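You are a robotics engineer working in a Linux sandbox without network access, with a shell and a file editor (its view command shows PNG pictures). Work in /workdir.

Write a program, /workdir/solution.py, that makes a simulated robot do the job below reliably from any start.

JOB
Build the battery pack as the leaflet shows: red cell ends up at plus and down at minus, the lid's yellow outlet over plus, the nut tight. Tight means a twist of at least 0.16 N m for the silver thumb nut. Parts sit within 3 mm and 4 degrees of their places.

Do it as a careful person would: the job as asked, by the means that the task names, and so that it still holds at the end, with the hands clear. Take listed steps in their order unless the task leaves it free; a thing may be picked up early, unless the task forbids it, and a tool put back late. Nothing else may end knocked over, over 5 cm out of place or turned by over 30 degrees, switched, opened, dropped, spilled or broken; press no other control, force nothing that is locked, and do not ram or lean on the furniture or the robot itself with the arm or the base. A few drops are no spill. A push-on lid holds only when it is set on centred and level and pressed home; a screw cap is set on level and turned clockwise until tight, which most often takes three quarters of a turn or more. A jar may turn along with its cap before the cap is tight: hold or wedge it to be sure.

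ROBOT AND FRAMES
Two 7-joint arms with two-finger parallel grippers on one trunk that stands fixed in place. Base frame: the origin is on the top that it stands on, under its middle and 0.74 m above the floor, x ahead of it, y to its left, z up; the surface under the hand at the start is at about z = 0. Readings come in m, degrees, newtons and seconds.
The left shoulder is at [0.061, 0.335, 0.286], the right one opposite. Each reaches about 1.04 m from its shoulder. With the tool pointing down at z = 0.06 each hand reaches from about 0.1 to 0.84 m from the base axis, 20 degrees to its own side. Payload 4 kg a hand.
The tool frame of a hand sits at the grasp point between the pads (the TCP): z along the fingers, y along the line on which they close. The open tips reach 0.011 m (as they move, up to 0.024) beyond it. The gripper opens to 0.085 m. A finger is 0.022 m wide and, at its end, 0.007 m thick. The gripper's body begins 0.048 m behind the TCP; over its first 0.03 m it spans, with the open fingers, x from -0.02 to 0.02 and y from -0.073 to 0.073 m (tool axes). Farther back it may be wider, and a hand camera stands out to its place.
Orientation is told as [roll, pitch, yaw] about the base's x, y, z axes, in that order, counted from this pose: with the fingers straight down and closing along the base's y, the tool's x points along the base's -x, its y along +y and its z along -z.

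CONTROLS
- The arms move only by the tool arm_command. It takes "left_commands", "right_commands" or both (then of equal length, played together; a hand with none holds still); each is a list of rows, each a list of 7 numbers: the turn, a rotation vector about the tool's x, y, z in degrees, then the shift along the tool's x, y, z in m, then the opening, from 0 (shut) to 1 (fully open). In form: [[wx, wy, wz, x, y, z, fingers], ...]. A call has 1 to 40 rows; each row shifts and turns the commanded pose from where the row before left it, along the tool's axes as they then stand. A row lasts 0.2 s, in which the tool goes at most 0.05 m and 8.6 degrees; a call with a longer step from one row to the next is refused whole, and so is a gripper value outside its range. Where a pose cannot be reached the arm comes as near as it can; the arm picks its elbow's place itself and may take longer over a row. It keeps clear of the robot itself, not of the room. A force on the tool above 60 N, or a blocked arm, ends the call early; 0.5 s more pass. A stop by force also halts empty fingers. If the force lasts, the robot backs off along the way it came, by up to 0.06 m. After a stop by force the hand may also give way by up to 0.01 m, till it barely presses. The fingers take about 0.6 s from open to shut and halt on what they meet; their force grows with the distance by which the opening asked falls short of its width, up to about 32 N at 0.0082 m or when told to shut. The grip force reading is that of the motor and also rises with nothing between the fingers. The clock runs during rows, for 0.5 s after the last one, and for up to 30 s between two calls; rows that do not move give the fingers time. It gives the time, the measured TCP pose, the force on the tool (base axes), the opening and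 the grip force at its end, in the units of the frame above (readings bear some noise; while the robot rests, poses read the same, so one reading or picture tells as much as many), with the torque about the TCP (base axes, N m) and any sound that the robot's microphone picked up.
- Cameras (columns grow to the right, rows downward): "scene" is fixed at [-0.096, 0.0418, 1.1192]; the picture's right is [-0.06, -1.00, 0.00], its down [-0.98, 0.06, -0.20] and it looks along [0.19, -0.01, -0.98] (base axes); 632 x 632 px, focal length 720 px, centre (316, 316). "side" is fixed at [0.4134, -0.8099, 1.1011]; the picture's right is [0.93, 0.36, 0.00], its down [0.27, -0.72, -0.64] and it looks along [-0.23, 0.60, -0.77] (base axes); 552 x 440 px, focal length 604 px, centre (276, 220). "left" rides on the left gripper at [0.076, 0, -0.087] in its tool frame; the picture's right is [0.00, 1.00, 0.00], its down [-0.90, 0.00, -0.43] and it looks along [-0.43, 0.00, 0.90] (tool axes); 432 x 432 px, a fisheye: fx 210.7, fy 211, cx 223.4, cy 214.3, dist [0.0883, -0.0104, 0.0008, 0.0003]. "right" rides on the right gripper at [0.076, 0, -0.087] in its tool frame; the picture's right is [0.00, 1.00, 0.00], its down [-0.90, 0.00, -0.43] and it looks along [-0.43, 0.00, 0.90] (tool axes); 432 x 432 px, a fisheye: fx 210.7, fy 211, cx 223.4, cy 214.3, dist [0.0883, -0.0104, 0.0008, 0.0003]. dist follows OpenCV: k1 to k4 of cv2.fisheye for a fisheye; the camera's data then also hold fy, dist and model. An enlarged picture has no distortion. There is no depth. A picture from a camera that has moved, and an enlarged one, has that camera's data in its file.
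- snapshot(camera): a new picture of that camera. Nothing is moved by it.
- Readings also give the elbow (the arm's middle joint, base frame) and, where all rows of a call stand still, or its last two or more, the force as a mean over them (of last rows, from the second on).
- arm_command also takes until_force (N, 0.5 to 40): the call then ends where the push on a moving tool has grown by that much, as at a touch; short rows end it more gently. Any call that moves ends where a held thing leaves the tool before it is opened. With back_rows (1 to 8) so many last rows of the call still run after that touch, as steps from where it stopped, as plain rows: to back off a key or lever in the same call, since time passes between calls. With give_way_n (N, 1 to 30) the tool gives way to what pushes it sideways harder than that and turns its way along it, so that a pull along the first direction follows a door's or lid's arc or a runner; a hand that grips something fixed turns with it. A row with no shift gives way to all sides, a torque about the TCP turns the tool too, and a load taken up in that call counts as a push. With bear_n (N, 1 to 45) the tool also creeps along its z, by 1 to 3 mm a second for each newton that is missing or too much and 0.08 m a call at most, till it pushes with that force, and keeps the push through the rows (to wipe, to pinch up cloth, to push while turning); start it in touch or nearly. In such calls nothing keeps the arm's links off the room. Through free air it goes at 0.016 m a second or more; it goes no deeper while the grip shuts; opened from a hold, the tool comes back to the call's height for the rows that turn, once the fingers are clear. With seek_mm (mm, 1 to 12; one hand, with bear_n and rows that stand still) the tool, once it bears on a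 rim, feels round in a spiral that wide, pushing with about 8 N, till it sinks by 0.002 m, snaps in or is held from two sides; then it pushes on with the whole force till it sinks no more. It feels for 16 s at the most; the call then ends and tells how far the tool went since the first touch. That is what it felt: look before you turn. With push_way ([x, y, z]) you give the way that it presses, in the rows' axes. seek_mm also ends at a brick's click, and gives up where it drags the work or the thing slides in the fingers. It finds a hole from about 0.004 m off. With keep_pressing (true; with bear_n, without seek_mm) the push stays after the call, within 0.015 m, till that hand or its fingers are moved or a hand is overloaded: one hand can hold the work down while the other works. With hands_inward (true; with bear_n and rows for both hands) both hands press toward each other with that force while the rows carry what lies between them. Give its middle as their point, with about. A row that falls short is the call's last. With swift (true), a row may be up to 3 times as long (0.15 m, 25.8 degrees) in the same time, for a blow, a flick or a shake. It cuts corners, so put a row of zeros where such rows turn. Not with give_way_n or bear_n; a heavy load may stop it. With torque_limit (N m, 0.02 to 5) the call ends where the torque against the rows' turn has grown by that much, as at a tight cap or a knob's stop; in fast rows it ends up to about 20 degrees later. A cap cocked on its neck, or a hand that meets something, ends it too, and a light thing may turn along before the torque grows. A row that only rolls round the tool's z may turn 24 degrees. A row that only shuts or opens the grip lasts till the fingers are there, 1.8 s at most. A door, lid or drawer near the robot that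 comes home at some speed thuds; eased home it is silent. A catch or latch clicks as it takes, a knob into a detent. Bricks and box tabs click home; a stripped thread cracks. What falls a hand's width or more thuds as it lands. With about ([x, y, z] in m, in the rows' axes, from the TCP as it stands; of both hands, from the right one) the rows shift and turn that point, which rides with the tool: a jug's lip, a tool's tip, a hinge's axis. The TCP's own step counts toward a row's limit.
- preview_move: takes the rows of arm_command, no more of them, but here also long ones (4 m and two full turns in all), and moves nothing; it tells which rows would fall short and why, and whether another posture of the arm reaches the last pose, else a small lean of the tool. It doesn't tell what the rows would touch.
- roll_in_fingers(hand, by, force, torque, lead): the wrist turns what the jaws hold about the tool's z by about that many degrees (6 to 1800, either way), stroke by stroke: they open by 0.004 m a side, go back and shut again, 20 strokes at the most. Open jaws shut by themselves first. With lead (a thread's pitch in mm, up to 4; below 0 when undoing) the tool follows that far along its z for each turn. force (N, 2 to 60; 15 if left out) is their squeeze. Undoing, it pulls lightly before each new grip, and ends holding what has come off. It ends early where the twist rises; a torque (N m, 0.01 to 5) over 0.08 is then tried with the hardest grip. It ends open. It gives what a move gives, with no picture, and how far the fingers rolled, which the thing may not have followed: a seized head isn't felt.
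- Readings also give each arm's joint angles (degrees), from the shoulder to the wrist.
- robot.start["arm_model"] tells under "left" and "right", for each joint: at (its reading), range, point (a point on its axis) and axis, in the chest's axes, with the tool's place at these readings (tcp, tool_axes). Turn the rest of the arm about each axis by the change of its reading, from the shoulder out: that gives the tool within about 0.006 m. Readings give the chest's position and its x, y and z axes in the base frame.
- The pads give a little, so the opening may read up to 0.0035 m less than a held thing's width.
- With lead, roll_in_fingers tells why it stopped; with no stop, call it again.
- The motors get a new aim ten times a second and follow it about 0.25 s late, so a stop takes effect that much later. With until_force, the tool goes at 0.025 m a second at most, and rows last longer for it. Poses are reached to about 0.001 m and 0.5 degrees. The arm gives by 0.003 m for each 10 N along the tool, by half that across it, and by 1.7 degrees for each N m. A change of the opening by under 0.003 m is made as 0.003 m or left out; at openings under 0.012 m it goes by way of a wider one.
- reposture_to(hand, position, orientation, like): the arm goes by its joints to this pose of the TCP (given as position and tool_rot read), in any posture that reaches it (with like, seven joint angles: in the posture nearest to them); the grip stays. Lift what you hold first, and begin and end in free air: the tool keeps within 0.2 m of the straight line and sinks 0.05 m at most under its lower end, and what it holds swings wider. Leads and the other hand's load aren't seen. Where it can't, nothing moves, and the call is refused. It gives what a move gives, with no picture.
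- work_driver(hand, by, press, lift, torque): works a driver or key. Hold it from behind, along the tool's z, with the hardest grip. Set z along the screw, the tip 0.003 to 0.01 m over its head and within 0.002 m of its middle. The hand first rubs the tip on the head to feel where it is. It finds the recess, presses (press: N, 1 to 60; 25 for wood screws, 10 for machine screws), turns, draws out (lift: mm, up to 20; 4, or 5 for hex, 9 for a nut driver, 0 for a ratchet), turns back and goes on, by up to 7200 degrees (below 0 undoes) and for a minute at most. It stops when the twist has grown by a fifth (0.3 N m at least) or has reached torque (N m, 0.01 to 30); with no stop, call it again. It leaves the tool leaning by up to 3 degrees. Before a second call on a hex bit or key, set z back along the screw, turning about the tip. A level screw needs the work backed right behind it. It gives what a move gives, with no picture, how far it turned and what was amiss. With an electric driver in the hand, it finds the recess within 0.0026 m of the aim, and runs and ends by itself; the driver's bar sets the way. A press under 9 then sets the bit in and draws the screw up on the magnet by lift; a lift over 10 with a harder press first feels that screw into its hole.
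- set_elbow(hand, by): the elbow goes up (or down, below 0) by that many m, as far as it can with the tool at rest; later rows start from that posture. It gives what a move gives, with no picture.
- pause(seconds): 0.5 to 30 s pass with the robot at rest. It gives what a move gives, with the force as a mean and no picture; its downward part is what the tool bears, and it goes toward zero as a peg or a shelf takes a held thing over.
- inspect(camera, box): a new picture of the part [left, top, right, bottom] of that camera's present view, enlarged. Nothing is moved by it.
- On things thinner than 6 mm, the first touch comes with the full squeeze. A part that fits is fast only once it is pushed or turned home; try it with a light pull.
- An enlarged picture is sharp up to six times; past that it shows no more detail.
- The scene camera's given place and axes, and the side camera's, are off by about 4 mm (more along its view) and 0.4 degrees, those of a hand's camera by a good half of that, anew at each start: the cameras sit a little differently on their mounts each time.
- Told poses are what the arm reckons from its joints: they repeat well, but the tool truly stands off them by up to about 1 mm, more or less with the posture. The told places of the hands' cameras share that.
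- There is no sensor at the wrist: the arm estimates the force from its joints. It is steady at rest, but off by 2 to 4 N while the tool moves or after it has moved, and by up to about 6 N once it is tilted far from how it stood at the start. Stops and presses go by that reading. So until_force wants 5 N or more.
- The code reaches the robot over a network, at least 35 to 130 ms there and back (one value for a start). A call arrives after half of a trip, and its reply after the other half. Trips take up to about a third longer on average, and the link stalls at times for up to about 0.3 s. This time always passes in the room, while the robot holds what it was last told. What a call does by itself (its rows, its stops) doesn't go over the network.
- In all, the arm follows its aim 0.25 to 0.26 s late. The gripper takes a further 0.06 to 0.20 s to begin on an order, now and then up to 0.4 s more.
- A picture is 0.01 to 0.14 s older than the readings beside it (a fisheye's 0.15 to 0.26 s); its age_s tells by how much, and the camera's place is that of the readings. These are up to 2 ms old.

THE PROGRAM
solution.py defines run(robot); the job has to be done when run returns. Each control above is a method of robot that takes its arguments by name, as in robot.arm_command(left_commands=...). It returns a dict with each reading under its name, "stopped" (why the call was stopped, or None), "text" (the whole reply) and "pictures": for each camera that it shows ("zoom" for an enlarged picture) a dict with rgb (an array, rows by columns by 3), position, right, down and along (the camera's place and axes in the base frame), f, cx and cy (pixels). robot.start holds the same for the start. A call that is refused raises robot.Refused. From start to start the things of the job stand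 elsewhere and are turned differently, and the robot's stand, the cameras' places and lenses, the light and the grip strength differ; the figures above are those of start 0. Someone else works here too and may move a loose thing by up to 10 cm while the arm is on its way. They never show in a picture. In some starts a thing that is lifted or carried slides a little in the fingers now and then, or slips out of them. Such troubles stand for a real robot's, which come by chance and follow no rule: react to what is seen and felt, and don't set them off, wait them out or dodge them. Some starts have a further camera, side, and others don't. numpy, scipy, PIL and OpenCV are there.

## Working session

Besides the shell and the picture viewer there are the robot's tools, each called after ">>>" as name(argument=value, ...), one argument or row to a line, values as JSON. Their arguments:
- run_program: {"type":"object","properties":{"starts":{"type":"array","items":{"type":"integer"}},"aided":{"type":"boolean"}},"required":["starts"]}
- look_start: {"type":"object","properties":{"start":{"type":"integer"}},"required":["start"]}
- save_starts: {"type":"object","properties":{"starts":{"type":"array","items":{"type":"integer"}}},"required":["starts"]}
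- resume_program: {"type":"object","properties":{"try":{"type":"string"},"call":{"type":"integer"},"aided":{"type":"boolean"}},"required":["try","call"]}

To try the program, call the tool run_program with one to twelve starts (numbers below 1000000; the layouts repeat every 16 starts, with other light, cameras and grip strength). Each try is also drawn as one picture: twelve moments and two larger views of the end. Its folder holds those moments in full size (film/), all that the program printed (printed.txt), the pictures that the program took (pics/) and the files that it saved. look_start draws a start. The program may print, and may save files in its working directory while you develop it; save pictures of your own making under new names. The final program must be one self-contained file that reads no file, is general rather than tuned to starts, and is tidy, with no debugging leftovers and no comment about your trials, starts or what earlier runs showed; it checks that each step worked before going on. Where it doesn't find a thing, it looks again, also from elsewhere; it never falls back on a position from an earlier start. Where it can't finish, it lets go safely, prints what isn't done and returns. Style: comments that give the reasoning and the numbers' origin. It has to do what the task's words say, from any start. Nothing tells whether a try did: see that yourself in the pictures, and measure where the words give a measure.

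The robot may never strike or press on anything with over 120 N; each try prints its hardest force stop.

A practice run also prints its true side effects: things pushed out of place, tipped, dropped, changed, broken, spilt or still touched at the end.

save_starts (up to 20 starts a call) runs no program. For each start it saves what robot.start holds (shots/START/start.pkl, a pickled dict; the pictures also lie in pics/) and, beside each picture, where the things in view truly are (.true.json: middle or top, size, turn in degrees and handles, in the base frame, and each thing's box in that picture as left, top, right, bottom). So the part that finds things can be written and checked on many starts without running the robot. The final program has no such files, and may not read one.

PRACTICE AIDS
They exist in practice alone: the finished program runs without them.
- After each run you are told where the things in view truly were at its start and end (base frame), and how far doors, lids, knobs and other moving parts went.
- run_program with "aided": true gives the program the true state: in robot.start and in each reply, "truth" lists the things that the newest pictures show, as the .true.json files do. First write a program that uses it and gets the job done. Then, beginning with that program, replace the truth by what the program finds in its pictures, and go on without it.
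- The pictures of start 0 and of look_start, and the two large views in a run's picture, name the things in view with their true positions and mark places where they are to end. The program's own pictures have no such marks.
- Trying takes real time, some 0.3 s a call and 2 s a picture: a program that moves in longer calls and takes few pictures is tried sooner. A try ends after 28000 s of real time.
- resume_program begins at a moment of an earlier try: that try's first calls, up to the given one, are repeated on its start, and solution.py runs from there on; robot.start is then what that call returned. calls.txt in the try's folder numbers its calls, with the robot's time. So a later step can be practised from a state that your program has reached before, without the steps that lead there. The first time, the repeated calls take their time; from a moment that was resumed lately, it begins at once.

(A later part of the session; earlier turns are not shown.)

```bash
cd /workdir; cat dev/src/40_bench.py dev/src/50_plan.py
```

```text
# --------------------------------------------------------------------- bench

PARTS = (CELL, SPACER, LID, NUT)
THREAD = 0.006   # the nut is set on this far above its seat
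PITCH = 0.001    # of the 6 mm post's thread

# Where each part ends, in the shell's frame, whose x points to the outer plus.
SPACER_SEAT, NUT_SEAT = Thing(SPACER, pose(0.0275 * Z)), Thing(NUT, pose(0.0625 * Z))
SEATS = [Thing(CELL, pose([x, 0, 0.009], resting(Z if k % 2 == 0 else -Z)), floor=SHELL_TOP)
         for k, x in enumerate(HOLES)] + [SPACER_SEAT, Thing(LID, pose(0.045 * Z)), NUT_SEAT]

# The robot's own foot, the plate on it, its pole, and the arms' bases with the room that the robot leaves round them.
ROBOT_SOLIDS = [(np.eye(4), (-0.052, -0.052, 0), (0.052, 0.052, 0.09), True),
                (np.eye(4), (-0.09, -0.02, 0.085), (0.08, 0.02, 0.106), False),
                (np.eye(4), (-0.03, -0.03, 0), (0.03, 0.03, 0.6), True),
                *((pose([0.06, y, 0]), (-0.06, -0.06, 0), (0.06, 0.06, 0.35), True) for y in (0.33, -0.33))]


def seated_at(seat, shell):
    return Thing(seat.model, shell.pose @ seat.pose, floor=seat.floor)


class Bench:
    """What is believed to be where."""

    def __init__(self):
        self.shell, self.rack, self.leaflets = None, None, []
        self.loose = []     # parts that are not yet in the pack, with their matches as weights
        self.filled = []    # seats
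        self.mirages = []   # matches that a closer look did not bear out
        self.stalls = 0     # tries since a seat was last filled
        self.random = np.random.default_rng(0)

    def whim(self):
        """A chance cost that grows while nothing comes of the tries, so that they differ."""
        return 3 * max(0, self.stalls - 2) * self.random.random()

    def due(self):
        """The kind of part that goes in next, in the leaflet's order."""
        return next((model for model in PARTS if self.open_seats(model)), None)

    def open_seats(self, model):
        return [seat for seat in SEATS if seat.model is model and seat not in self.filled]

    def candidates(self, model):
        """As many of the best matches as there are parts missing."""
        things = sorted((thing for thing in self.loose if thing.model is model), key=lambda t: -t.match)
        return things[:len(self.open_seats(model))]

    def is_complete(self):
        return bool(self.rack and self.leaflets) and all(
            len(self.candidates(model)) == len(self.open_seats(model)) for model in PARTS)

    def room(self, without=None):
        things = [self.rack, *self.leaflets, *itertools.chain(*map(self.candidates, PARTS))]
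        solids = list(ROBOT_SOLIDS)
        if self.shell:
            things += [self.shell] + [seated_at(seat, self.shell) for seat in self.filled]
            foot = pose(-SHELL_TOP * Z) @ self.shell.pose
            solids += [(foot, (-0.078, -0.026, 0), (0.078, 0.026, SHELL_FOOT), False),   # the plate
                       (foot, (-0.061, -0.019, 0), (0.061, 0.019, 0.012), False),        # its rim
                       (foot, (-0.005, -0.005, 0), (0.005, 0.005, POST_TOP), True)]
        if not self.leaflets:   # till one is seen, it may stand anywhere beyond the work
            front = self.shell.place[0] + 0.2 if self.shell else 0.45
            solids.append((np.eye(4), (front + 0.05, -2, 0), (2, 2, 0.27), False))
        return Room(solids + [solid(thing) for thing in things if thing and thing is not without])

    def supports(self):
        """What a part may lie on or stand in: (thing, height of its top, depth of its holes)."""
        supports = [(self.shell, SHELL_TOP, 0.026)] + [(self.rack, RACK_TOP, 0.024)] * bool(self.rack)
        if len(self.filled) >= 4:
            top = 0.086 if len(self.filled) >= 6 else 0.078
            supports[0] = (self.shell, top, 0)
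        return supports

    def is_plausible(self, thing, view):
        """Whether a match is in the work area and is no drawing, nor a glint on another thing."""
        x, y = thing.place[:2] - self.shell.place[:2]
        if abs(y) > 0.5 or abs(x) > 0.4 or Room(ROBOT_SOLIDS).distance(thing.place[None])[0] < 0:
            return False
        if thing.model is not self.due() and inside(self.shell, thing.place):   # it cannot have fallen there yet
            return False
        seated = [seated_at(seat, self.shell) for seat in self.filled]
        if any(other.model is thing.model and clash(thing, other) for other in seated):
            return False
        covers = list(self.leaflets)
        if thing.model is NUT:
            covers += [other for other in self.loose + seated if other.model is CELL]
        sight = thing.place + np.outer(np.arange(0, 0.4, 0.005), unit(view.eye - thing.place))
        return not covers or Room([solid(cover) for cover in covers]).distance(sight).min() > 0.004

    def note_leaflets(self, view):
        found = [thing for thing in detect_leaflets(view, self.shell) if thing.match > LEAFLET.least]
        self.leaflets = distinct(self.leaflets + found)

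    def note(self, view, close=False):
        """Takes in and returns the parts that the view shows; what it should show and doesn't loses weight."""
        seen = []
        racks = detect(view, RACK, expected=[self.rack.place] if self.rack else [], most=0 if close else 8)
        for rack in racks[:1]:
            whole = view.shows(carried(rack.pose, corners(RACK.low, RACK.high))).mean() > 0.8
            if rack.match > RACK.least and whole and self.is_plausible(rack, view):
                self.rack = rack
        for model in PARTS:
            if not self.open_seats(model):
                continue
            known = [thing for thing in self.loose if thing.model is model and view.shows(thing.place)[0]]
            found = detect(view, model, self.supports(), [thing.place for thing in known], most=5 if close else 10)
            for thing in found:
                if not close and any(mirage.model is model and clash(thing, mirage) for mirage in self.mirages):
                    thing.match /= 2
            found = [thing for thing in found if thing.match > model.least and self.is_plausible(thing, view)]
            for thing in known:
                thing.match *= 0.25 if close and view.shows(spine(thing)).all() else 0.75
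            self.loose = [thing for thing in self.loose if thing.match > 0.25 and not any(
                thing.model is model and clash(thing, new) for new in found)] + found
            seen += found
        return seen

    def forget(self, thing):
        self.loose = [other for other in self.loose if other is not thing]


# ------------------------------------------------------------------ planning
# A plan is one grip and the place to which it takes the part. The hand may
# lean about the line on which it closes, so one plan can turn a part by a
# quarter turn: gripped leaning one way, set down leaning the other.

LEANS = (0, 6, -6, 12, -12, 18, -18, 25, -25, 35, -35, 45, -45, 55, -55, 65, -65)
SIDE_GAP = 0.006   # between pad and part before the grip


@dataclasses.dataclass(eq=False)
class Plan:
    arm: Arm
    part: Thing
    grip: np.ndarray      # the tool's pose in the part's frame
    width: float
    up: np.ndarray        # the part's direction that is to point up
    moves_left: int       # after this one; 0 if this one seats the part
    seat: Thing = None
    place: np.ndarray = None   # where the part's origin is to go
    across: float = 0.0        # the bearing of the tool's y there
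    cost: float = 0.0

    @property
    def tool(self):
        return self.part.pose @ self.grip

    @property
    def opening(self):
        outlet = 0.008 * abs(self.grip[2, 1]) * (self.part.model is LID)   # a finger may have to pass it
        return min(self.width + 2 * (SIDE_GAP + outlet), FULL_OPENING)

    @property
    def load(self):
        return Thing(self.part.model, inv(self.grip))

    def release(self, load):
        """The tool's pose that brings the load, as it sits in the fingers, to its place."""
        rotation = resting(load.pose[:3, :3] @ self.up)
        rotation = turn(Z, self.across - bearing(rotation[:, 1])) @ rotation
        return pose(self.place - rotation @ load.place, rotation)


def seat_ups(seat):
    return [Z, -Z] if seat.model is SPACER else [seat.up]


def turns_needed(model, up, seats):
    """Quarter turns from resting with `up` up to the way that a seat takes it."""
    best = max(up @ wanted for seat in seats for wanted in seat_ups(seat))
    # A bar is too long to be gripped by its ends, so from its side it goes by way of its end.
    on_side = not model.is_round and abs(up[1]) > 0.7
    return 0 if best > 0.85 else 2 if best < -0.5 or on_side else 1


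def rest_height(model, up):
    if model.is_round and abs(up[2]) < 0.5:
        return model.high[0]
    return -(corners(model.low, model.high) @ up).min()


def holds(part):
    """Ways to pinch the part: (cost, closing direction, width, point between the pads)."""
    model, size = part.model, part.model.high - part.model.low
    if model.is_round:
        level = unit(np.cross(Z, part.up + 1e-6 * X))
        points = [(0, 0.0)]
        if model is CELL and abs(part.up[2]) > 0.7:   # near its top, so that the fingers stay out of its hole
            points = [(0, 0.016 * np.sign(part.up[2]))]
        elif model is CELL:
            points += [(1, 0.018), (1, -0.018)]
        ways = [(cost, axis, size[0], z * Z) for cost, z in points
                for axis in turn(Z, np.arange(0.0, 180, 15)) @ level]
        ways.append((2, Z, size[2], (model.low + model.high) / 2))
    else:
        ways = [(40 * abs(x), Y, size[1], x * X) for x in (0, 0.02, -0.02, 0.04, -0.04)]
        ways += [(40 * abs(x), Z, -2 * model.low[2], x * X) for x in (0, 0.02, -0.02)]
    return [(cost + 8 * abs(axis @ part.up), axis, *rest) for cost, axis, *rest in ways if abs(axis @ part.up) < 0.45]


def shallower(grip, width, up, height):
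    """The grip slid up along its pads till the fingertips clear a surface `height` under the part's origin."""
    tips = [(x, y, tip_length(width)) for x in (-PAD_HALF, PAD_HALF) for y in (-width / 2 - 0.013, width / 2 + 0.013)]
    way = up - grip[:3, 1] * (grip[:3, 1] @ up)
    return shifted(grip, max(0, 0.002 - height - (carried(grip, tips) @ up).min()) * way / (way @ up))


def grips(part, seats):
    """All grips that get the part on, or at least elsewhere: (cost, grip, width, up, moves left)."""
    model = part.model
    turns = turns_needed(model, part.up, seats)
    underside = min(part.place[2], -(model.edges[:, :3] @ part.up).min()) if part.floor < 0 else 1.0
    for cost, axis, width, point in holds(part):
        if not model.is_round:
            ups = [up for up in (*np.eye(3), *-np.eye(3)) if abs(up @ axis) < 0.1]
        elif axis is Z:
            ups = [unit(part.up * [1, 1, 0])]
        else:
            ups = [Z, -Z, np.cross(axis, Z), np.cross(Z, axis)]
        ups = [(up, turns_needed(model, up, seats)) for up in ups]
        ups = [(up, left) for up, left in ups if left < turns or (left == turns and up @ part.up > 0.7)]
        down = unit(axis * (part.up @ axis) - part.up)
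        for lean, z in zip(LEANS, turn(axis, np.array(LEANS, float)) @ down):
            for (up, left), y in itertools.product(ups, (axis, -axis)):
                end_lean = angle(z, -up)
                if end_lean > 66:
                    continue
                # The tips pass 12 mm beyond the point, or as far as the table lets them.
                grip = pose(point + (0.012 - tip_length(width)) * z, np.c_[np.cross(y, z), y, z])
                grip = shallower(shallower(grip, width, part.up, underside), width, up, rest_height(model, up))
                x, _, depth = carried(inv(grip), point)
                hold = min(PAD_HALF - abs(x), tip_length(width) - depth)
                if hold < -0.002:
                    continue
                price = cost + (lean ** 2 + end_lean ** 2) / 900 + (abs(lean) + end_lean) / 20
                price += 800 * max(0, 0.003 - hold)
                yield price + 30 * (left + 1), grip, width, up, left + 1
                # A spacer that is held off its middle would rock on the post's collar.
                if left > 0 or (model is SPACER and point.any()):
                    continue
                if model is not NUT and end_lean < 26:
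                    yield price, grip, width, up, 0
                elif end_lean < 1:
                    # The wrist turns the nut, so it must be held straight, and
                    # high enough for the tips to stay off the lid.
                    yield price, shallower(grip, width, up, rest_height(model, up) - 0.003), width, up, 0


def cramped(clearance):
    """A cost for passing close to other things; infinite where there is no room."""
    return np.inf if clearance < 0 else 4 * max(0, 1 - clearance / 0.012) ** 2


def pose_cost(arm, tool, room, opening):
    """The cost of going down to this pose; infinite if the hand cannot."""
    above = shifted(tool, 0.11 * Z)
    cost = arm.strain(tool) + arm.strain(above) / 4
    if cost < np.inf and abs(arm.posture(tool) - arm.posture(above)).max() > 90:   # the wrist would flip on the way
        return np.inf
    for lift in (0, 0.025, 0.05):
        if cost < np.inf:
            cost += cramped(room.clearance(shifted(tool, lift * Z), hand_skin(round(opening, 3)))) / (1 + 80 * lift)
    return cost


def aimed_at(point, distance, arm, yaw):
    """Poses of the hand that point at the point from above, at any yaw, upright or leaning any way."""
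    axes = turn(Z, bearing(point - arm.shoulder) + np.arange(0, 360, 45)) @ Y
    leans = [np.zeros(3)] + [degrees * axis for degrees in (15, 30, 45) for axis in axes]
    return [tool_pose(point, yaw + spin, lean) @ pose(-distance * Z) for spin in range(0, 360, 30) for lean in leans]


def free_spots(arm, bench, room, model):
    """Points on the bare table, in easy reach and well away from everything, the best first."""
    x, y, _ = bench.shell.place
    spots = np.array([(a, b, 0.0) for a in np.arange(x - 0.16, x + 0.2, 0.02)
                      for b in np.arange(y - 0.36, y + 0.37, 0.02)])
    space = np.minimum(room.distance(spots + 0.003 * Z), room.distance(spots + 0.09 * Z))
    radii = {other: norm((spots - other.shoulder)[:, :2], axis=1) for other in arm.rig.arms}
    radius, nearest = radii[arm], np.minimum(*radii.values())
    cost = 60 * np.maximum(0, 0.11 - space) + 3 * norm(spots - bench.shell.place, axis=1) + 8 * abs(radius - 0.45)
    cost += 30 * np.maximum(0, 0.2 - spots[:, 0])   # close to the robot a leaning hand finds no room
    cost += [bench.whim() for _ in spots]
    chosen = []
    for i in np.argsort(cost):
        if (space[i] > model.high[0] + 0.03 and nearest[i] > 0.28 and radius[i] < 0.7 and spots[i, 0] > 0.08
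                and all(norm(spots[i] - spot) > 0.05 for _, spot in chosen)):
            chosen.append((cost[i], spots[i]))
    return chosen[:8]


def endings(plan, load, bench, room, spots, most):
    """The plan with the best few places to which it can take the load, each with the cost of that ending."""
    arm, model = plan.arm, load.model
    if plan.moves_left:
        places = [(cost, None, spot + rest_height(model, plan.up) * Z, across)
                  for cost, spot in spots for across in range(0, 360, 30)]
    else:
        # The fingers only find room on either side of the row.
        row = bearing(arm.shell.pose[:3, 0])
        places = [(0, seat, carried(arm.shell.pose, seat.place) + THREAD * (model is NUT) * Z, row + side)
                  for seat in bench.open_seats(model) if any(up @ plan.up > 0.9 for up in seat_ups(seat))
                  for side in (range(0, 360, 30) if model is NUT else (90, -90))]
    found = []
    for cost, seat, place, across in places:
        if len(found) == most and cost > found[-1].cost:
            break
        ending = dataclasses.replace(plan, seat=seat, place=place, across=across)
        tool = ending.release(load)
        if seat and model is LID and (tool @ load.pose)[:3, 0] @ arm.shell.pose[:3, 0] < 0:
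            continue
        if seat and model is NUT:   # leave the wrist room to turn clockwise
            cost += abs(arm.twist(tool) - 70) / 15
        ending.cost = cost + pose_cost(arm, tool, room, plan.opening)
        if ending.cost < np.inf:
            found = sorted(found + [ending], key=lambda other: other.cost)[:most]
    return found


def plans(part, arms, bench):
    """Plans for the part, the best first. `arms` gives a cost for each arm that may be used.

    Only the plan at the head of the queue is checked for room and given its
    ending; it then queues again with its full cost.
    """
    room, itself = bench.room(without=part), Room([solid(part)])
    spots = {arm: free_spots(arm, bench, room, part.model) for arm in arms}
    tickets, queue, tried = itertools.count(), [], 0
    for cost, *details in grips(part, bench.open_seats(part.model)):
        options = [(price, Plan(arm, part, *details)) for arm, price in arms.items()]
        queue += [(cost + price + bench.whim(), next(tickets), plan)
                  for price, plan in options if plan.moves_left or plan.arm.shell]
    heapq.heapify(queue)
    while queue and tried < 400:
        cost, _, plan = heapq.heappop(queue)
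        if plan.place is not None:
            yield dataclasses.replace(plan, cost=cost)
            continue
        cost += pose_cost(plan.arm, plan.tool, room, plan.opening)
        if cost == np.inf or itself.distance(carried(plan.tool, BODY_SKIN[:, :3])).min() < 0.004:
            continue
        tried += plan.moves_left > 0
        for ending in endings(plan, plan.load, bench, room, spots[plan.arm], 2):
            heapq.heappush(queue, (cost + ending.cost, next(tickets), ending))


def outlook(plan, load, arms, bench):
    """The cost of an ending on the table together with that of the best plan from there on."""
    part = Thing(load.model, plan.release(load) @ load.pose)
    sequel = next(plans(part, dict.fromkeys(arms, 0), bench), None)
    return plan.cost + (sequel.cost if sequel else 1000)


def is_feasible(plan, bench):
    """Whether there is a way to the grip and on to its ending, and the robot agrees with both poses."""
    arm, room = plan.arm, bench.room(without=plan.part)
    hand = hand_skin(round(plan.opening, 3))
    outline = np.vstack([hand, load_skin(plan.load)])
    goals = plan.tool, plan.release(plan.load)
    start, end = (arm.hover(goal, room, outline) for goal in goals)
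    return (all(arm.fits(tool, room, hand) for tool in (*goals, start))
            and arm.way_to(arm.hover(plan.tool, room, hand), room, hand)
            and arm.route(Stop(start, arm.posture(start)), end, room, outline)
            and all(map(arm.can_reach, goals)))


def drags(part, arm, bench):
    """Strokes of the shut fingers, on the part's top, that draw it 5 cm into the open: (cost, arm, start, shift)."""
    room = bench.room(without=part)
    body = carried(part.pose, skin((part.model.low, part.model.high), 0.01, 0)[:, :3])

    def confinement(shift):
        gaps = [room.distance(body + share * shift).min() for share in (0, 0.3, 0.6, 1)]
        radius = norm((part.place + shift - arm.shoulder)[:2])
        return 100 * (min(gaps) < gaps[0] - 0.002) - 200 * min(gaps[-1], 0.05) + 30 * abs(radius - 0.45) + bench.whim()

    shifts = sorted(((confinement(shift), shift) for shift in 0.05 * around(12)), key=lambda pair: pair[0])[:3]
    for start in aimed_at(part.place + 0.006 * Z, tip_length(0), arm, 0):
        cost = pose_cost(arm, start, room, 0) + angle(start[:3, 2], -Z) / 10
        for price, shift in shifts if cost < np.inf else []:
            yield cost + price + pose_cost(arm, shifted(start, shift), room, 0), arm, start, shift
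```

```bash
cd /workdir; cat dev/src/10_models.py; cat dev/debug.py; cat dev/res.py; cat dev/x_helper.py; cat dev/x_drop.py; cat dev/notight.py; cat dev/ed.py
```

```text
# -------------------------------------------------------------------- models
# Sizes are those of the parts, as measured in enlarged pictures. A model's
# origin is the middle of its main body, and z points up in the finished pack.

COLOURS = ("red", "green", "blue", "yellow", "orange", "black", "grey", "silver", "white", "wood")

CELL_RADIUS, CELL_HALF = 0.0105, 0.035
BAR_HALF_LENGTH, BAR_HALF_WIDTH = 0.0565, 0.014   # shell, spacer and lid share one outline
HOLES = (0.042, 0.0175, -0.0175, -0.042)          # along the row, from the outer plus
SHELL_TOP, SHELL_FOOT, POST_TOP = 0.034, 0.004, 0.094
RACK_TOP, RACK_HOLES = 0.030, (-0.069, -0.023, 0.023, 0.069)
LEAFLET_LEAN = 30


def steps(half, spacing):
    """The middles of equal pieces of -half..half, each about `spacing` long."""
    count = max(1, round(2 * half / spacing))
    return ((np.arange(count) + 0.5) / count * 2 - 1) * half


def around(count):
    return turn(Z, (np.arange(count) + 0.5) * 360 / count) @ X


class Model:
    """What a thing looks like (coloured spots and edge points) and how it can lie.

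    A round model is always rolled about its z till its x faces the camera, so
    that its outline runs along its +y and -y sides.
    """

    def __init__(self, name, keys, low, high, least=0.4, is_round=False, spacing=0.004, grain=0.001):
        self.name, self.keys, self.is_round = name, keys, is_round   # keys: its telling colours
        self.least = least   # the match from which it is believed; plain things need a higher one
        self.spacing, self.grain = spacing, grain   # of its points; of the pixels it is sought in
        self.low, self.high = np.array(low), np.array(high)
        self.spots = np.empty((0, 8))    # point, normal, weight, colour
        self.edges = np.empty((0, 13))   # point, tangent, the two faces' normals, length
        self.rests = []                  # (its direction that points up, its origin's height)

    def paint(self, colour, points, normals, area):
        rows = np.empty((len(points), 8))
        rows[:, :3], rows[:, 3:6] = points, normals
        rows[:, 6:] = area / len(points), COLOURS.index(colour)
        self.spots = np.vstack([self.spots, rows])

    def trace(self, points, tangents, face, other_face, length):
        rows = np.empty((len(points), 13))
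        rows[:, :3], rows[:, 3:6], rows[:, 6:9], rows[:, 9:12] = points, tangents, face, other_face
        rows[:, 12] = length / len(points)
        self.edges = np.vstack([self.edges, rows])

    def patch(self, colour, middle, u, v, normal, stress=1.0, holes=()):
        """A rectangle middle +- u +- v, less round holes given as (x, radius)."""
        spacing = 1.5 * self.spacing
        points = np.array([middle + a * unit(u) + b * unit(v)
                           for a in steps(norm(u), spacing) for b in steps(norm(v), spacing)])
        area = 4 * norm(u) * norm(v) * stress / len(points)
        for x, radius in holes:
            points = points[np.hypot(points[:, 0] - x, points[:, 1]) > radius + 0.001]
        self.paint(colour, points, normal, area * len(points))

    def block(self, colour, middle, half, stress=1.0, holes=(), rounding=0.003):
        """A box with rounded corners; the holes run through it along z."""
        for i, j, k in ((0, 1, 2), (1, 2, 0), (2, 0, 1)):
            a, b, c = np.eye(3)[[i, j, k]]
            for side in (-1, 1):
                self.patch(colour, middle + side * half[k] * c, half[i] * a, half[j] * b,
                           side * c, stress, holes if k == 2 else ())
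            if k < 2:
                along = steps(half[k] - rounding, self.spacing)
                for s, t in itertools.product((-1, 1), repeat=2):
                    line = middle + s * half[i] * a + t * half[j] * b + np.outer(along, c)
                    self.trace(line, c, s * a, t * b, 2 * half[k])

    def rim(self, middle, radius, normal, outer=False, stress=1.0):
        """A circle in a face; an outer rim also shows from the side."""
        out = around(int(np.clip(2 * np.pi * radius / self.spacing * 1.5, 12, 24)))
        self.trace(middle + radius * out, np.cross(Z, out), normal, out if outer else normal,
                   2 * np.pi * radius * stress)

    def ring(self, colour, middle, inner, outer, normal, stress=1.0):
        self.paint(colour, middle + (inner + outer) / 2 * around(10), normal,
                   np.pi * (outer ** 2 - inner ** 2) * stress)

    def mantle(self, colour, radius, z0, z1, stress=1.0):
        """The half of a cylinder's side that faces the camera, with its outline."""
        middle, half = (z0 + z1) / 2, (z1 - z0) / 2
        out = turn(Z, np.array([-50.0, -17, 17, 50])) @ X
        for z in middle + steps(half, 0.008):
            self.paint(colour, radius * out + z * Z, out, 2.5 * radius * min(0.008, 2 * half) * stress)
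        for side in (-1, 1):
            line = side * radius * Y + np.outer(middle + steps(half, self.spacing), Z)
            self.trace(line, Z, unit(side * Y + 2 * X), unit(side * Y - 2 * X), 2 * half)


def cell_model():
    """z points to the red end, which has a 14 mm band and the smaller metal disc."""
    r, h = CELL_RADIUS, CELL_HALF
    m = Model("cell", ("green", "red"), (-r, -r, -h), (r, r, h), is_round=True)
    m.mantle("green", r, -h, h - 0.014)
    m.mantle("red", r, h - 0.014, h, stress=2)
    m.ring("red", h * Z, 0.005, r, Z, stress=2)
    m.ring("green", -h * Z, 0.008, r, -Z, stress=2)
    m.ring("silver", -h * Z, 0, 0.008, -Z, stress=0.5)
    for side, disc in ((1, 0.0043), (-1, 0.008)):
        m.rim(side * (h - 0.0005) * Z, r + 0.0001, side * Z, outer=True)
        m.rim(side * h * Z, disc, side * Z)
    out = around(20)
    m.trace((h - 0.014) * Z + r * out, np.cross(Z, out), out, out, 2 * np.pi * r)
    m.rests = [(Z, h), (-Z, h), (X, r)]
    return m


def spacer_model():
    half = np.array([BAR_HALF_LENGTH, BAR_HALF_WIDTH, 0.0055])
    m = Model("spacer", ("blue",), -half, half)
    m.block("blue", np.zeros(3), half, holes=[(x, 0.0115) for x in HOLES] + [(0, 0.003)])
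    for side in (-1, 1):
        for x in HOLES:
            m.rim([x, 0, side * half[2]], 0.0117, side * Z)
        m.rim(side * half[2] * Z, 0.00315, side * Z)
    m.rests = [(Z, half[2]), (Y, half[1]), (X, half[0])]
    return m


def lid_model():
    """x points to the yellow outlet."""
    half = np.array([BAR_HALF_LENGTH, BAR_HALF_WIDTH, 0.007])
    m = Model("lid", ("grey",), -half, half + 0.008 * Z, 0.5)
    m.block("grey", np.zeros(3), half)
    # Nothing dark shows at the outlet, nor on the white lettering.
    x, y = m.spots[:, :2].T
    m.spots = m.spots[(m.spots[:, 5] < 0.5) | ((x < 0.036) & ((x > -0.018) | (abs(y) > 0.004)))]
    m.block("yellow", np.array([0.047, 0, 0.011]), np.array([0.004, 0.008, 0.004]),
            stress=5, rounding=0.001)
    m.spots = m.spots[(m.spots[:, 2] < 0) | (m.spots[:, 5] > -0.5)]
    for side in (-1, 1):
        m.rim(side * half[2] * Z, 0.0032, side * Z, stress=2)
    for x in HOLES:   # the pockets for the cells, black on black
        m.rim([x, 0, -half[2]], 0.0108, -Z, stress=0.3)
    # Upside down it rests on the outlet and the far end: 8 mm over 100 mm.
    m.rests = [(Z, half[2]), (turn(Y, -4.5) @ -Z, 0.0115), (Y, half[1]), (-Y, half[1]),
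               (X, half[0]), (-X, half[0])]
    return m


def nut_model():
    """A knurled disc with a boss underneath."""
    r, boss, hole = 0.0123, 0.007, 0.00325
    top, under, foot = 0.0055, -0.0045, -0.0105
    m = Model("nut", ("silver",), (-r, -r, foot), (r, r, top), 0.7, is_round=True, spacing=0.003, grain=0.0007)
    m.ring("silver", top * Z, 0.004, 0.008, Z)
    m.ring("silver", top * Z, 0.008, r, Z)
    m.ring("black", top * Z, 0, 0.002, Z, stress=6)
    m.ring("silver", under * Z, boss, r, -Z)
    m.ring("silver", foot * Z, hole, boss, -Z)
    m.ring("black", foot * Z, 0, 0.002, -Z, stress=6)
    m.mantle("silver", r, under, top)
    m.rim((top - 0.0003) * Z, r, Z, outer=True)
    m.rim(under * Z, r - 0.0002, -Z, outer=True, stress=0.5)
    m.rim(top * Z, hole, Z, stress=2)
    m.rim(foot * Z, boss, -Z)
    m.rim(foot * Z, hole, -Z, stress=2)
    # It can also lie on the edges of boss and disc together.
    m.rests = [(Z, -foot), (-Z, top), (X, r), (turn(Y, 48) @ Z, 0.0122)]
    return m


def shell_model():
    """The origin is the middle of the top face; an orange plate holds it."""
    low, high = (-BAR_HALF_LENGTH, -BAR_HALF_WIDTH, SHELL_FOOT - SHELL_TOP), (BAR_HALF_LENGTH, BAR_HALF_WIDTH, 0)
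    m = Model("shell", ("orange",), low, high)
    m.patch("white", np.zeros(3), BAR_HALF_LENGTH * X, BAR_HALF_WIDTH * Y, Z,
            holes=[(x, 0.011) for x in HOLES] + [(0, 0.005)])
    for x in HOLES:   # the lower edge of the chamfer shows best
        m.rim([x, 0, -0.0013], 0.0108, Z)
    for side in (-1, 1):
        m.trace(side * BAR_HALF_WIDTH * Y + np.outer(steps(0.052, 0.004), X), X, -side * Y, -side * Y, 0.1)
        m.trace(side * BAR_HALF_LENGTH * X + np.outer(steps(0.010, 0.004), Y), Y, -side * X, -side * X, 0.02)
        m.patch("orange", [side * 0.069, 0, low[2]], 0.006 * X, 0.012 * Y, Z)
        m.patch("orange", [0, side * 0.021, low[2]], 0.06 * X, 0.003 * Y, Z, stress=0.5)
    m.rests = [(Z, SHELL_TOP)]
    return m


def rack_model():
    half = np.array([0.09, 0.022, RACK_TOP / 2])
    m = Model("rack", ("wood",), -half, half, 0.55, spacing=0.005)
    m.block("wood", np.zeros(3), half, holes=[(x, 0.012) for x in RACK_HOLES])
    for x in RACK_HOLES:
        m.rim([x, 0, half[2]], 0.011, Z)
    m.rests = [(Z, half[2])]
    return m


def leaflet_model():
    """The origin is the middle of the printed face; what props it up lies behind, in -z."""
    half = np.array([0.21, 0.1485, 0.0005])
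    m = Model("leaflet", ("white",), (-0.21, -0.1485, -0.16), half, spacing=0.015, grain=0.004)
    m.patch("white", np.zeros(3), half[0] * X, half[1] * Y, Z, stress=0.05)
    for side in (-1, 1):   # the margins are blank
        m.patch("white", side * 0.205 * X, 0.004 * X, half[1] * Y, Z)
        m.trace(side * half[0] * X + np.outer(steps(half[1], 0.012), Y), Y, Z, unit(side * X - 9 * Z), 0.3)
    m.patch("white", -0.144 * Y, half[0] * X, 0.004 * Y, Z)
    m.trace(-half[1] * Y + np.outer(steps(half[0], 0.012), X), X, Z, unit(-Y - 9 * Z), 0.6)
    m.rests = [(turn(X, LEAFLET_LEAN - 90) @ Z, 0.132)]
    return m


CELL, SPACER, LID, NUT = cell_model(), spacer_model(), lid_model(), nut_model()
SHELL, RACK, LEAFLET = shell_model(), rack_model(), leaflet_model()
OUTLET = Model("outlet", ("yellow",), (0, 0, 0), (0.008, 0.016, 0.008))


@dataclasses.dataclass(eq=False)
class Thing:
    model: Model
    pose: np.ndarray
    match: float = 1.0    # how well its picture agreed with the model, 0 to 1
    floor: float = -1.0   # the height under which a hole hides it

    @property
    def place(self):
        return self.pose[:3, 3]

    @property
    def up(self):
        """Its own direction that now points up."""
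        return self.pose[2, :3]




# ======================= dev overlay =======================
import time as _time, pickle as _pickle, os as _os
_S = dict(n=0, rig=None, truth=None, t0=_time.time())
np.set_printoptions(suppress=True, linewidth=200)
_NAMES={'cell':'green cell','spacer':'blue cell spacer','lid':'black contact lid','nut':'silver thumb nut','shell':'white pack shell','rack':'wooden cell rack','leaflet':'leaflet'}
_LOG = None
def _log(*a):
    global _LOG
    if _LOG is None: _LOG = open('log.txt','a')
    print('[%5.1f c%d r%3.0f]' % (_S['rig'].readings['time'], _S.get('calls',0), _time.time()-_S['t0']), *a, flush=True, file=_LOG)
def _mm(v): return np.round(np.asarray(v)*1000,1)
def _T(t): return 'None' if t is None else '%s m%.2f %s up%s b%.1f' % (t.model.name, t.match, _mm(t.place), np.round(t.up,2), bearing(t.pose[:3,0]))
def _true(t):
    c=[q for q in _S['truth'] or [] if q['name']==_NAMES[t.model.name]]
    if not c: return ''
    q=min(c,key=lambda q:norm(q['centre']-t.place)); return '| true %s tilt %s yaw %s'%(q['centre'],q['tilt'],q['yaw'])
def _draw(view, things, tag):
    im=np.clip(view.rgb,0,255).astype(np.uint8)[:,:,::-1].copy(); im[view.shown==0]=im[view.shown==0]//2+np.uint8([0,0,50])
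    for t in things:
        if t is None: continue
        at=facing(t.model,t.pose,view.eye); e=t.model.edges; P=carried(at,e[:,:3]); tw=view.eye-P
        vis=(np.maximum(*[(e[:,i:i+3]@at[:3,:3].T*tw).sum(1) for i in(6,9)])>0)&(P[:,2]>t.floor)
        for u,v in np.clip(view.project(P[vis]),-99,9999): cv2.circle(im,(int(round(u)),int(round(v))),1,(0,255,255),-1)
        u,v=view.project(t.place)[0]; cv2.putText(im,'%s %.2f'%(t.model.name[:2],t.match),(int(np.clip(u,0,im.shape[1]-70))+8,int(np.clip(v,15,im.shape[0]))),cv2.FONT_HERSHEY_SIMPLEX,.5,(255,0,255),2)
    cv2.putText(im,'%d %s'%(view.n,tag),(5,im.shape[0]-8),cv2.FONT_HERSHEY_SIMPLEX,.6,(255,255,0),2)
    cv2.imwrite('v%03d_%s.jpg'%(view.n,tag),im)
def _wrap(owner, name, after=None, before=None):
    f = globals()[name] if owner is None else getattr(owner, name)
    def g(*a, **k):
        if before: before(*a, **k)
        r = f(*a, **k)
        if after: after(r, *a, **k)
        return r
    if owner is None: globals()[name] = g
    else: setattr(owner, name, g)
class _Spy:
    def __init__(s, robot): s.__dict__['r'] = robot
    def __getattr__(s, name):
        f = getattr(s.r, name)
        if name in ('start', 'Refused'): return f
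        def g(**k):
            _S['calls'] = _S.get('calls', 0) + 1
            try: r = f(**k)
            except s.r.Refused as e: _log('  REFUSED', name, e, k if name == 'reposture_to' else ''); raise
            if name == 'inspect': _S['truth'] = r.get('truth'); _S['pic'] = r['pictures']['zoom']
            if name == 'preview_move' and 'every row is in reach' not in r['text']: _log('  preview:', r['text'][:170].replace('\n',' '))
            if r.get('stopped') or 'seek_mm' in k:
                h = 'left' if 'left_commands' in k else 'right'
                _log('  stop:', str(r.get('stopped')).replace('stopped in ','').replace('on the tool changed by as much as was asked; the commanded pose now lies on the row','')[:50], r[h+'_position'], 'F', r[h+'_wrist_force'], 'T', r[h+'_wrist_torque'], 'w', r[h+'_grip_width'])
            if name == 'reposture_to':
                h = k['hand']; dq = np.array(r[h+'_joint angles'])-k['like']
                if abs(dq).max() > 25: _log('  posture', h, np.round(r[h+'_joint angles']), 'want', np.round(k['like']))
            for l in r.get('text','').split('\n'):
                if name != 'preview_move' and name != 'inspect' and l and not l.startswith(('left_','right_','chest','time','stopped','stops so far','right joints','left joints','fingers rolled','strokes')): _log('  text:', l[:200])
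            return r
        return g
def _keep(view, cam, box, focus):
    _S['n'] += 1; view.n = _S['n']; _S['view'] = view
    pic = dict(_S['pic'])
    if cam.arm: pic['position'] = carried(cam.arm.tool, cam.frame[:3, 3])
    ok, png = cv2.imencode('.png', np.asarray(pic['rgb'])); pic['rgb'] = png
    _pickle.dump(dict(pic=pic, focus=focus, mount=cam.mount, gains=cam.gains, blinds=cam.blinds(), truth=_S['truth'], camera=cam.name,
                      tool=cam.arm.tool if cam.arm else None, load=(cam.arm.load.model.name, cam.arm.load.pose) if cam.arm and cam.arm.load else None,
                      shell=cam.arm.shell.pose if cam.arm and cam.arm.shell else None), open('v%03d.pkl' % view.n, 'wb'))
_wrap(Camera, 'enlarged', _keep)
_wrap(Rig, '__init__', lambda r, s, robot: _S.update(rig=s))
def _noted(r, s, view, close=False):
    _draw(view, r + [s.rack], 'close' if close else 'survey')
    _log(' note v%d' % view.n, ' '.join('%s%.2f(%d,%d,%d)' % (t.model.name[0], t.match, *(t.place*1000)) for t in r), 'complete' if s.is_complete() else '')
_wrap(Bench, 'note', _noted)
_wrap(Bench, 'note_leaflets', lambda r, s, view: (_draw(view, s.leaflets+[s.shell], 'leaf'), _log(' leaflets', [_T(t) for t in s.leaflets])))
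_wrap(None, 'refined', lambda r, view, part: _log(' refined v%d' % view.n, _T(r), _true(r)))
def _held(r, view, load, tool):
    if r is None: _log(' held v%d None' % view.n); _draw(view, [Thing(load.model, tool@load.pose)], 'heldnone'); return
    t = Thing(r.model, tool@r.pose); t.match = r.match = view.match(t); _draw(view, [t], 'held')
    _log(' held v%d %s m%.2f d%s turn%s' % (view.n, r.model.name, r.match, _mm(r.place-load.place), np.round(turn_vector(swing(load.pose[:3,2], r.pose[:3,2])),1)), _mm(t.place), _true(t))
_wrap(None, 'as_held', _held)
def _seat(r, view, seat, shell):
    t = seated_at(seat, shell); t.pose = shifted(t.pose, (r or 0)*Z); t.match = view.match(t); _draw(view, [t], 'seat')
    _log(' seat v%d %s h=%s m%.2f' % (view.n, seat.model.name, None if r is None else round(r*1000,1), t.match), _true(t))
_wrap(None, 'height_over_seat', _seat)
_wrap(None, 'plus_lead', lambda r, view, shell: (_draw(view, [Thing(SHELL, shell, view.match(Thing(SHELL, shell)))], 'calib'), _S.setdefault('lead', []).append(round(float(r),2))))
_wrap(Job, 'calibrate', lambda r, s, arm: _log('calibrated', arm.side, _T(arm.shell), 'mount', _mm(arm.camera.mount[:3,3]), np.round(turn_vector(arm.camera.mount[:3,:3]),2), 'gains', np.round(arm.camera.gains,2), 'lead', _S.pop('lead'), _true(arm.shell)))
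def lean_of(tool): return np.array([angle(tool[:3,2], -Z)])
def _P(p):
    rel = p.release(p.load)
    return '%s %s left=%d pick yaw %.0f lean %.0f tw %.0f z %.1f -> %s yaw %.0f lean %.0f tw %.0f' % (p.arm.side, p.part.model.name, p.moves_left, yaw_of(p.tool), norm(lean_of(p.tool)), p.arm.twist(p.tool), p.tool[2,3]*1000, _mm(p.place), yaw_of(rel), norm(lean_of(rel)), p.arm.twist(rel))
_wrap(Job, 'choose', lambda r, s, model: _log('PLAN', _P(r)))
_wrap(Job, 'adapted', lambda r, s, plan, may_seat: (r.place is not plan.place and (norm(r.place-plan.place)>1e-6 or r.across != plan.across)) and _log('ADAPTED', _P(r)))
_wrap(Job, 'pick', lambda r, s, plan: _log(' picked w', plan.arm.reading('grip_width'), 'N', plan.arm.reading('grasp_force'), 'q', plan.arm.reading('joint angles')))
_wrap(Job, 'set_in', lambda r, s, plan: _log(' set_in', r, 'off', _mm(plan.arm.tool[:3,3]-plan.release(plan.arm.load)[:3,3])))
def _turned(r, s, h, deg, torque):
    q = s.rig.readings; yaw = None
    if _S['truth'] is not None:
        yaw = [(t['yaw'], t['centre'][2], t['tilt']) for t in s.rig.robot.r.inspect(camera=s.arm.side, box=[150,200,300,350])['truth'] if 'thumb' in t['name']]; _S['calls'] += 1
    _log(' turn_nut h%.1f by %.0f torque %.2f ->' % (h*1000, deg, torque), r, q.get('fingers rolled'), q.get('strokes'), yaw, q[s.arm.side+'_position'], q[s.arm.side+'_joint angles'])
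_wrap(Job, 'turn_nut', _turned)
_wrap(Arm, 'travel', lambda r, s, goal, room: r or _log('  no way', s.side, _mm(s.aim[:3,3]), '->', _mm(goal[:3,3]), np.round(s.posture(goal))))
_wrap(Setback, '__init__', lambda r, s, why: _log('SETBACK', why))
_MODELS = {m.name: m for m in (CELL, SPACER, LID, NUT, SHELL, RACK, LEAFLET)}
def _pk(t): return None if t is None else (t.model.name, t.pose, t.match, t.floor)
def _un(t): return None if t is None else Thing(_MODELS[t[0]], *t[1:])
def _dump(job):
    b, st = job.bench, job.rig.robot.start
    start = _S.get('start') or {k: v for k, v in st.items() if k != 'truth'}
    if not _os.path.exists('start0.pkl'): _pickle.dump(start, open('start0.pkl', 'wb'))
    _pickle.dump(dict(shell=_pk(b.shell), rack=_pk(b.rack), leaflets=[_pk(t) for t in b.leaflets], loose=[_pk(t) for t in b.loose],
        filled=[SEATS.index(s) for s in b.filled], mirages=[_pk(t) for t in b.mirages], arm=job.arm and job.arm.side,
        arms=[(a.aim, a.opening, a.ordered, _pk(a.load), _pk(a.shell), a.camera.mount, a.camera.gains) for a in job.rig.arms],
        gains=[c.gains for c in job.rig.cameras], readings={k: v for k, v in job.rig.readings.items() if k not in ('pictures', 'truth')}),
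        open('state_%d.pkl' % _S.get('calls', 0), 'wb'))
    _log('STEP', 'filled', sorted(SEATS.index(s) for s in b.filled), 'loose', ' '.join('%s%.2f(%d,%d,%d)' % (t.model.name[0], t.match, *(t.place*1000)) for t in b.loose))
_wrap(Job, 'step', before=_dump)
def _restore(job, s):
    b = job.bench
    b.shell, b.rack = _un(s['shell']), _un(s['rack']); b.leaflets, b.loose, b.mirages = ([_un(t) for t in s[k]] for k in ('leaflets', 'loose', 'mirages'))
    b.filled = [SEATS[i] for i in s['filled']]; job.arm = {a.side: a for a in job.rig.arms}.get(s['arm'])
    for a, v in zip(job.rig.arms, s['arms']):
        a.aim, a.opening, a.ordered = v[:3]; a.load, a.shell = _un(v[3]), _un(v[4]); a.camera.mount, a.camera.gains = v[5:]
    for c, g in zip(job.rig.cameras, s['gains']): c.gains = g
    job.rig.readings = s['readings']
RESUME = None   # (run folder, call)
_plain_run = run
def run(robot):
    spy = _Spy(robot)
    if RESUME:
        folder = '/workdir/runs/' + RESUME[0]
        spy.__dict__['start'] = _S['start'] = _pickle.load(open(folder + '/start0.pkl', 'rb')); _S['calls'] = RESUME[1]
        state = _pickle.load(open(folder + '/state_%d.pkl' % RESUME[1], 'rb'))
        _wrap(Job, '__init__', lambda r, s, robot: _restore(s, state))
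    _plain_run(spy)
    _log('END')
RESUME=('026_start30',302)
MOST_STEPS=40
def _no_tighten(s): s.is_tight = True
Job.tighten = _no_tighten
_n=[0]
_rnd=np.random.default_rng(5)
def _drop(r, s, plan):
    arm = plan.arm
    if plan.moves_left or _n[0]>=9: return
    _n[0]+=1; room=s.bench.room()
    spots=free_spots(arm,s.bench,room,NUT)
    for _ in range(30):
        p = spots[_rnd.integers(3)][1]+.03*Z
        t = arm.hover(tool_pose(p, yaw_of(arm.aim)+_rnd.normal(0,30), turn(Z,_rnd.random()*360)@X*(20+_rnd.random()*45)), room, arm.outline())
        if t[2,3] < .2 and arm.travel(t, room): break
    arm.lower(shifted(arm.aim, -_rnd.uniform(.02,.07)*Z))
    arm.set_fingers(FULL_OPENING); arm.ordered = FULL_OPENING
    raise Setback('DROPPED nut')
_wrap(Job, 'pick', _drop)
def _ar(r, views, part): _log(' as_resting', _T(part), '->', _T(r), [round(float(v.match(r)),2) for v in views], 'v', [v.n for v in views], _true(r))
_wrap(None,'as_resting',_ar)
_done=set()
_plans=plans
def plans(part, arms, bench):
    if part.model.name not in _done and len(arms)==2:
        arms={a:p+100*bool(a.shell) for a,p in arms.items()}
    return _plans(part, arms, bench)
_wrap(Job,'pick',lambda r,s,plan:_done.add(plan.part.model.name))
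_tn=Job.turn_nut; _k=[0]
def _fake(s,h,deg,tq):
    _k[0]+=1
    if _k[0]==1:
        _tn(s,h,500,tq); return True
    return _tn(s,h,deg,tq)
Job.turn_nut=_fake
_dropped = []
_rnd = None
def _drop(r, s, plan):
    global _rnd
    m = plan.part.model; arm = plan.arm
    if _rnd is None: _rnd = np.random.default_rng(int(abs(plan.part.place[0])*1e4))
    if m in _dropped or plan.moves_left: return
    if m is CELL and _rnd.random() < .5 and len(s.bench.filled) < 3: return
    _dropped.append(m); room = s.bench.room()
    for _ in range(30):
        f = _rnd.random()*.8; p = arm.aim[:3,3] + f*(s.bench.shell.place-arm.aim[:3,3])*[1,1,0] + _rnd.normal(0,.02,3)*[1,1,0]
        t = arm.hover(tool_pose(p, yaw_of(arm.aim)+_rnd.normal(0,30), turn(Z,_rnd.random()*360)@X*_rnd.random()*55), room, arm.outline())
        if t[2,3] < .2 and arm.travel(t, room): break
    arm.set_fingers(FULL_OPENING); arm.ordered = FULL_OPENING
    raise Setback('DROPPED ' + m.name)
_wrap(Job, 'pick', _drop)
def _no_tighten(s): s.is_tight = True
Job.tighten = _no_tighten
MOST_STEPS = 28
MOST_STEPS = 22
def _no_tighten(s): s.is_tight = True
Job.tighten = _no_tighten
def sub(f, a, b, n=1):
    s=open(f).read(); assert s.count(a)==n, (f, a, s.count(a)); open(f,'w').write(s.replace(a,b))
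R='/workdir/dev/src/'
H,M,V,A,B,P,J=[R+n for n in '00_head.py 10_models.py 20_vision.py 30_arm.py 40_bench.py 50_plan.py 60_job.py'.split()]
D='/workdir/dev/debug.py'
```

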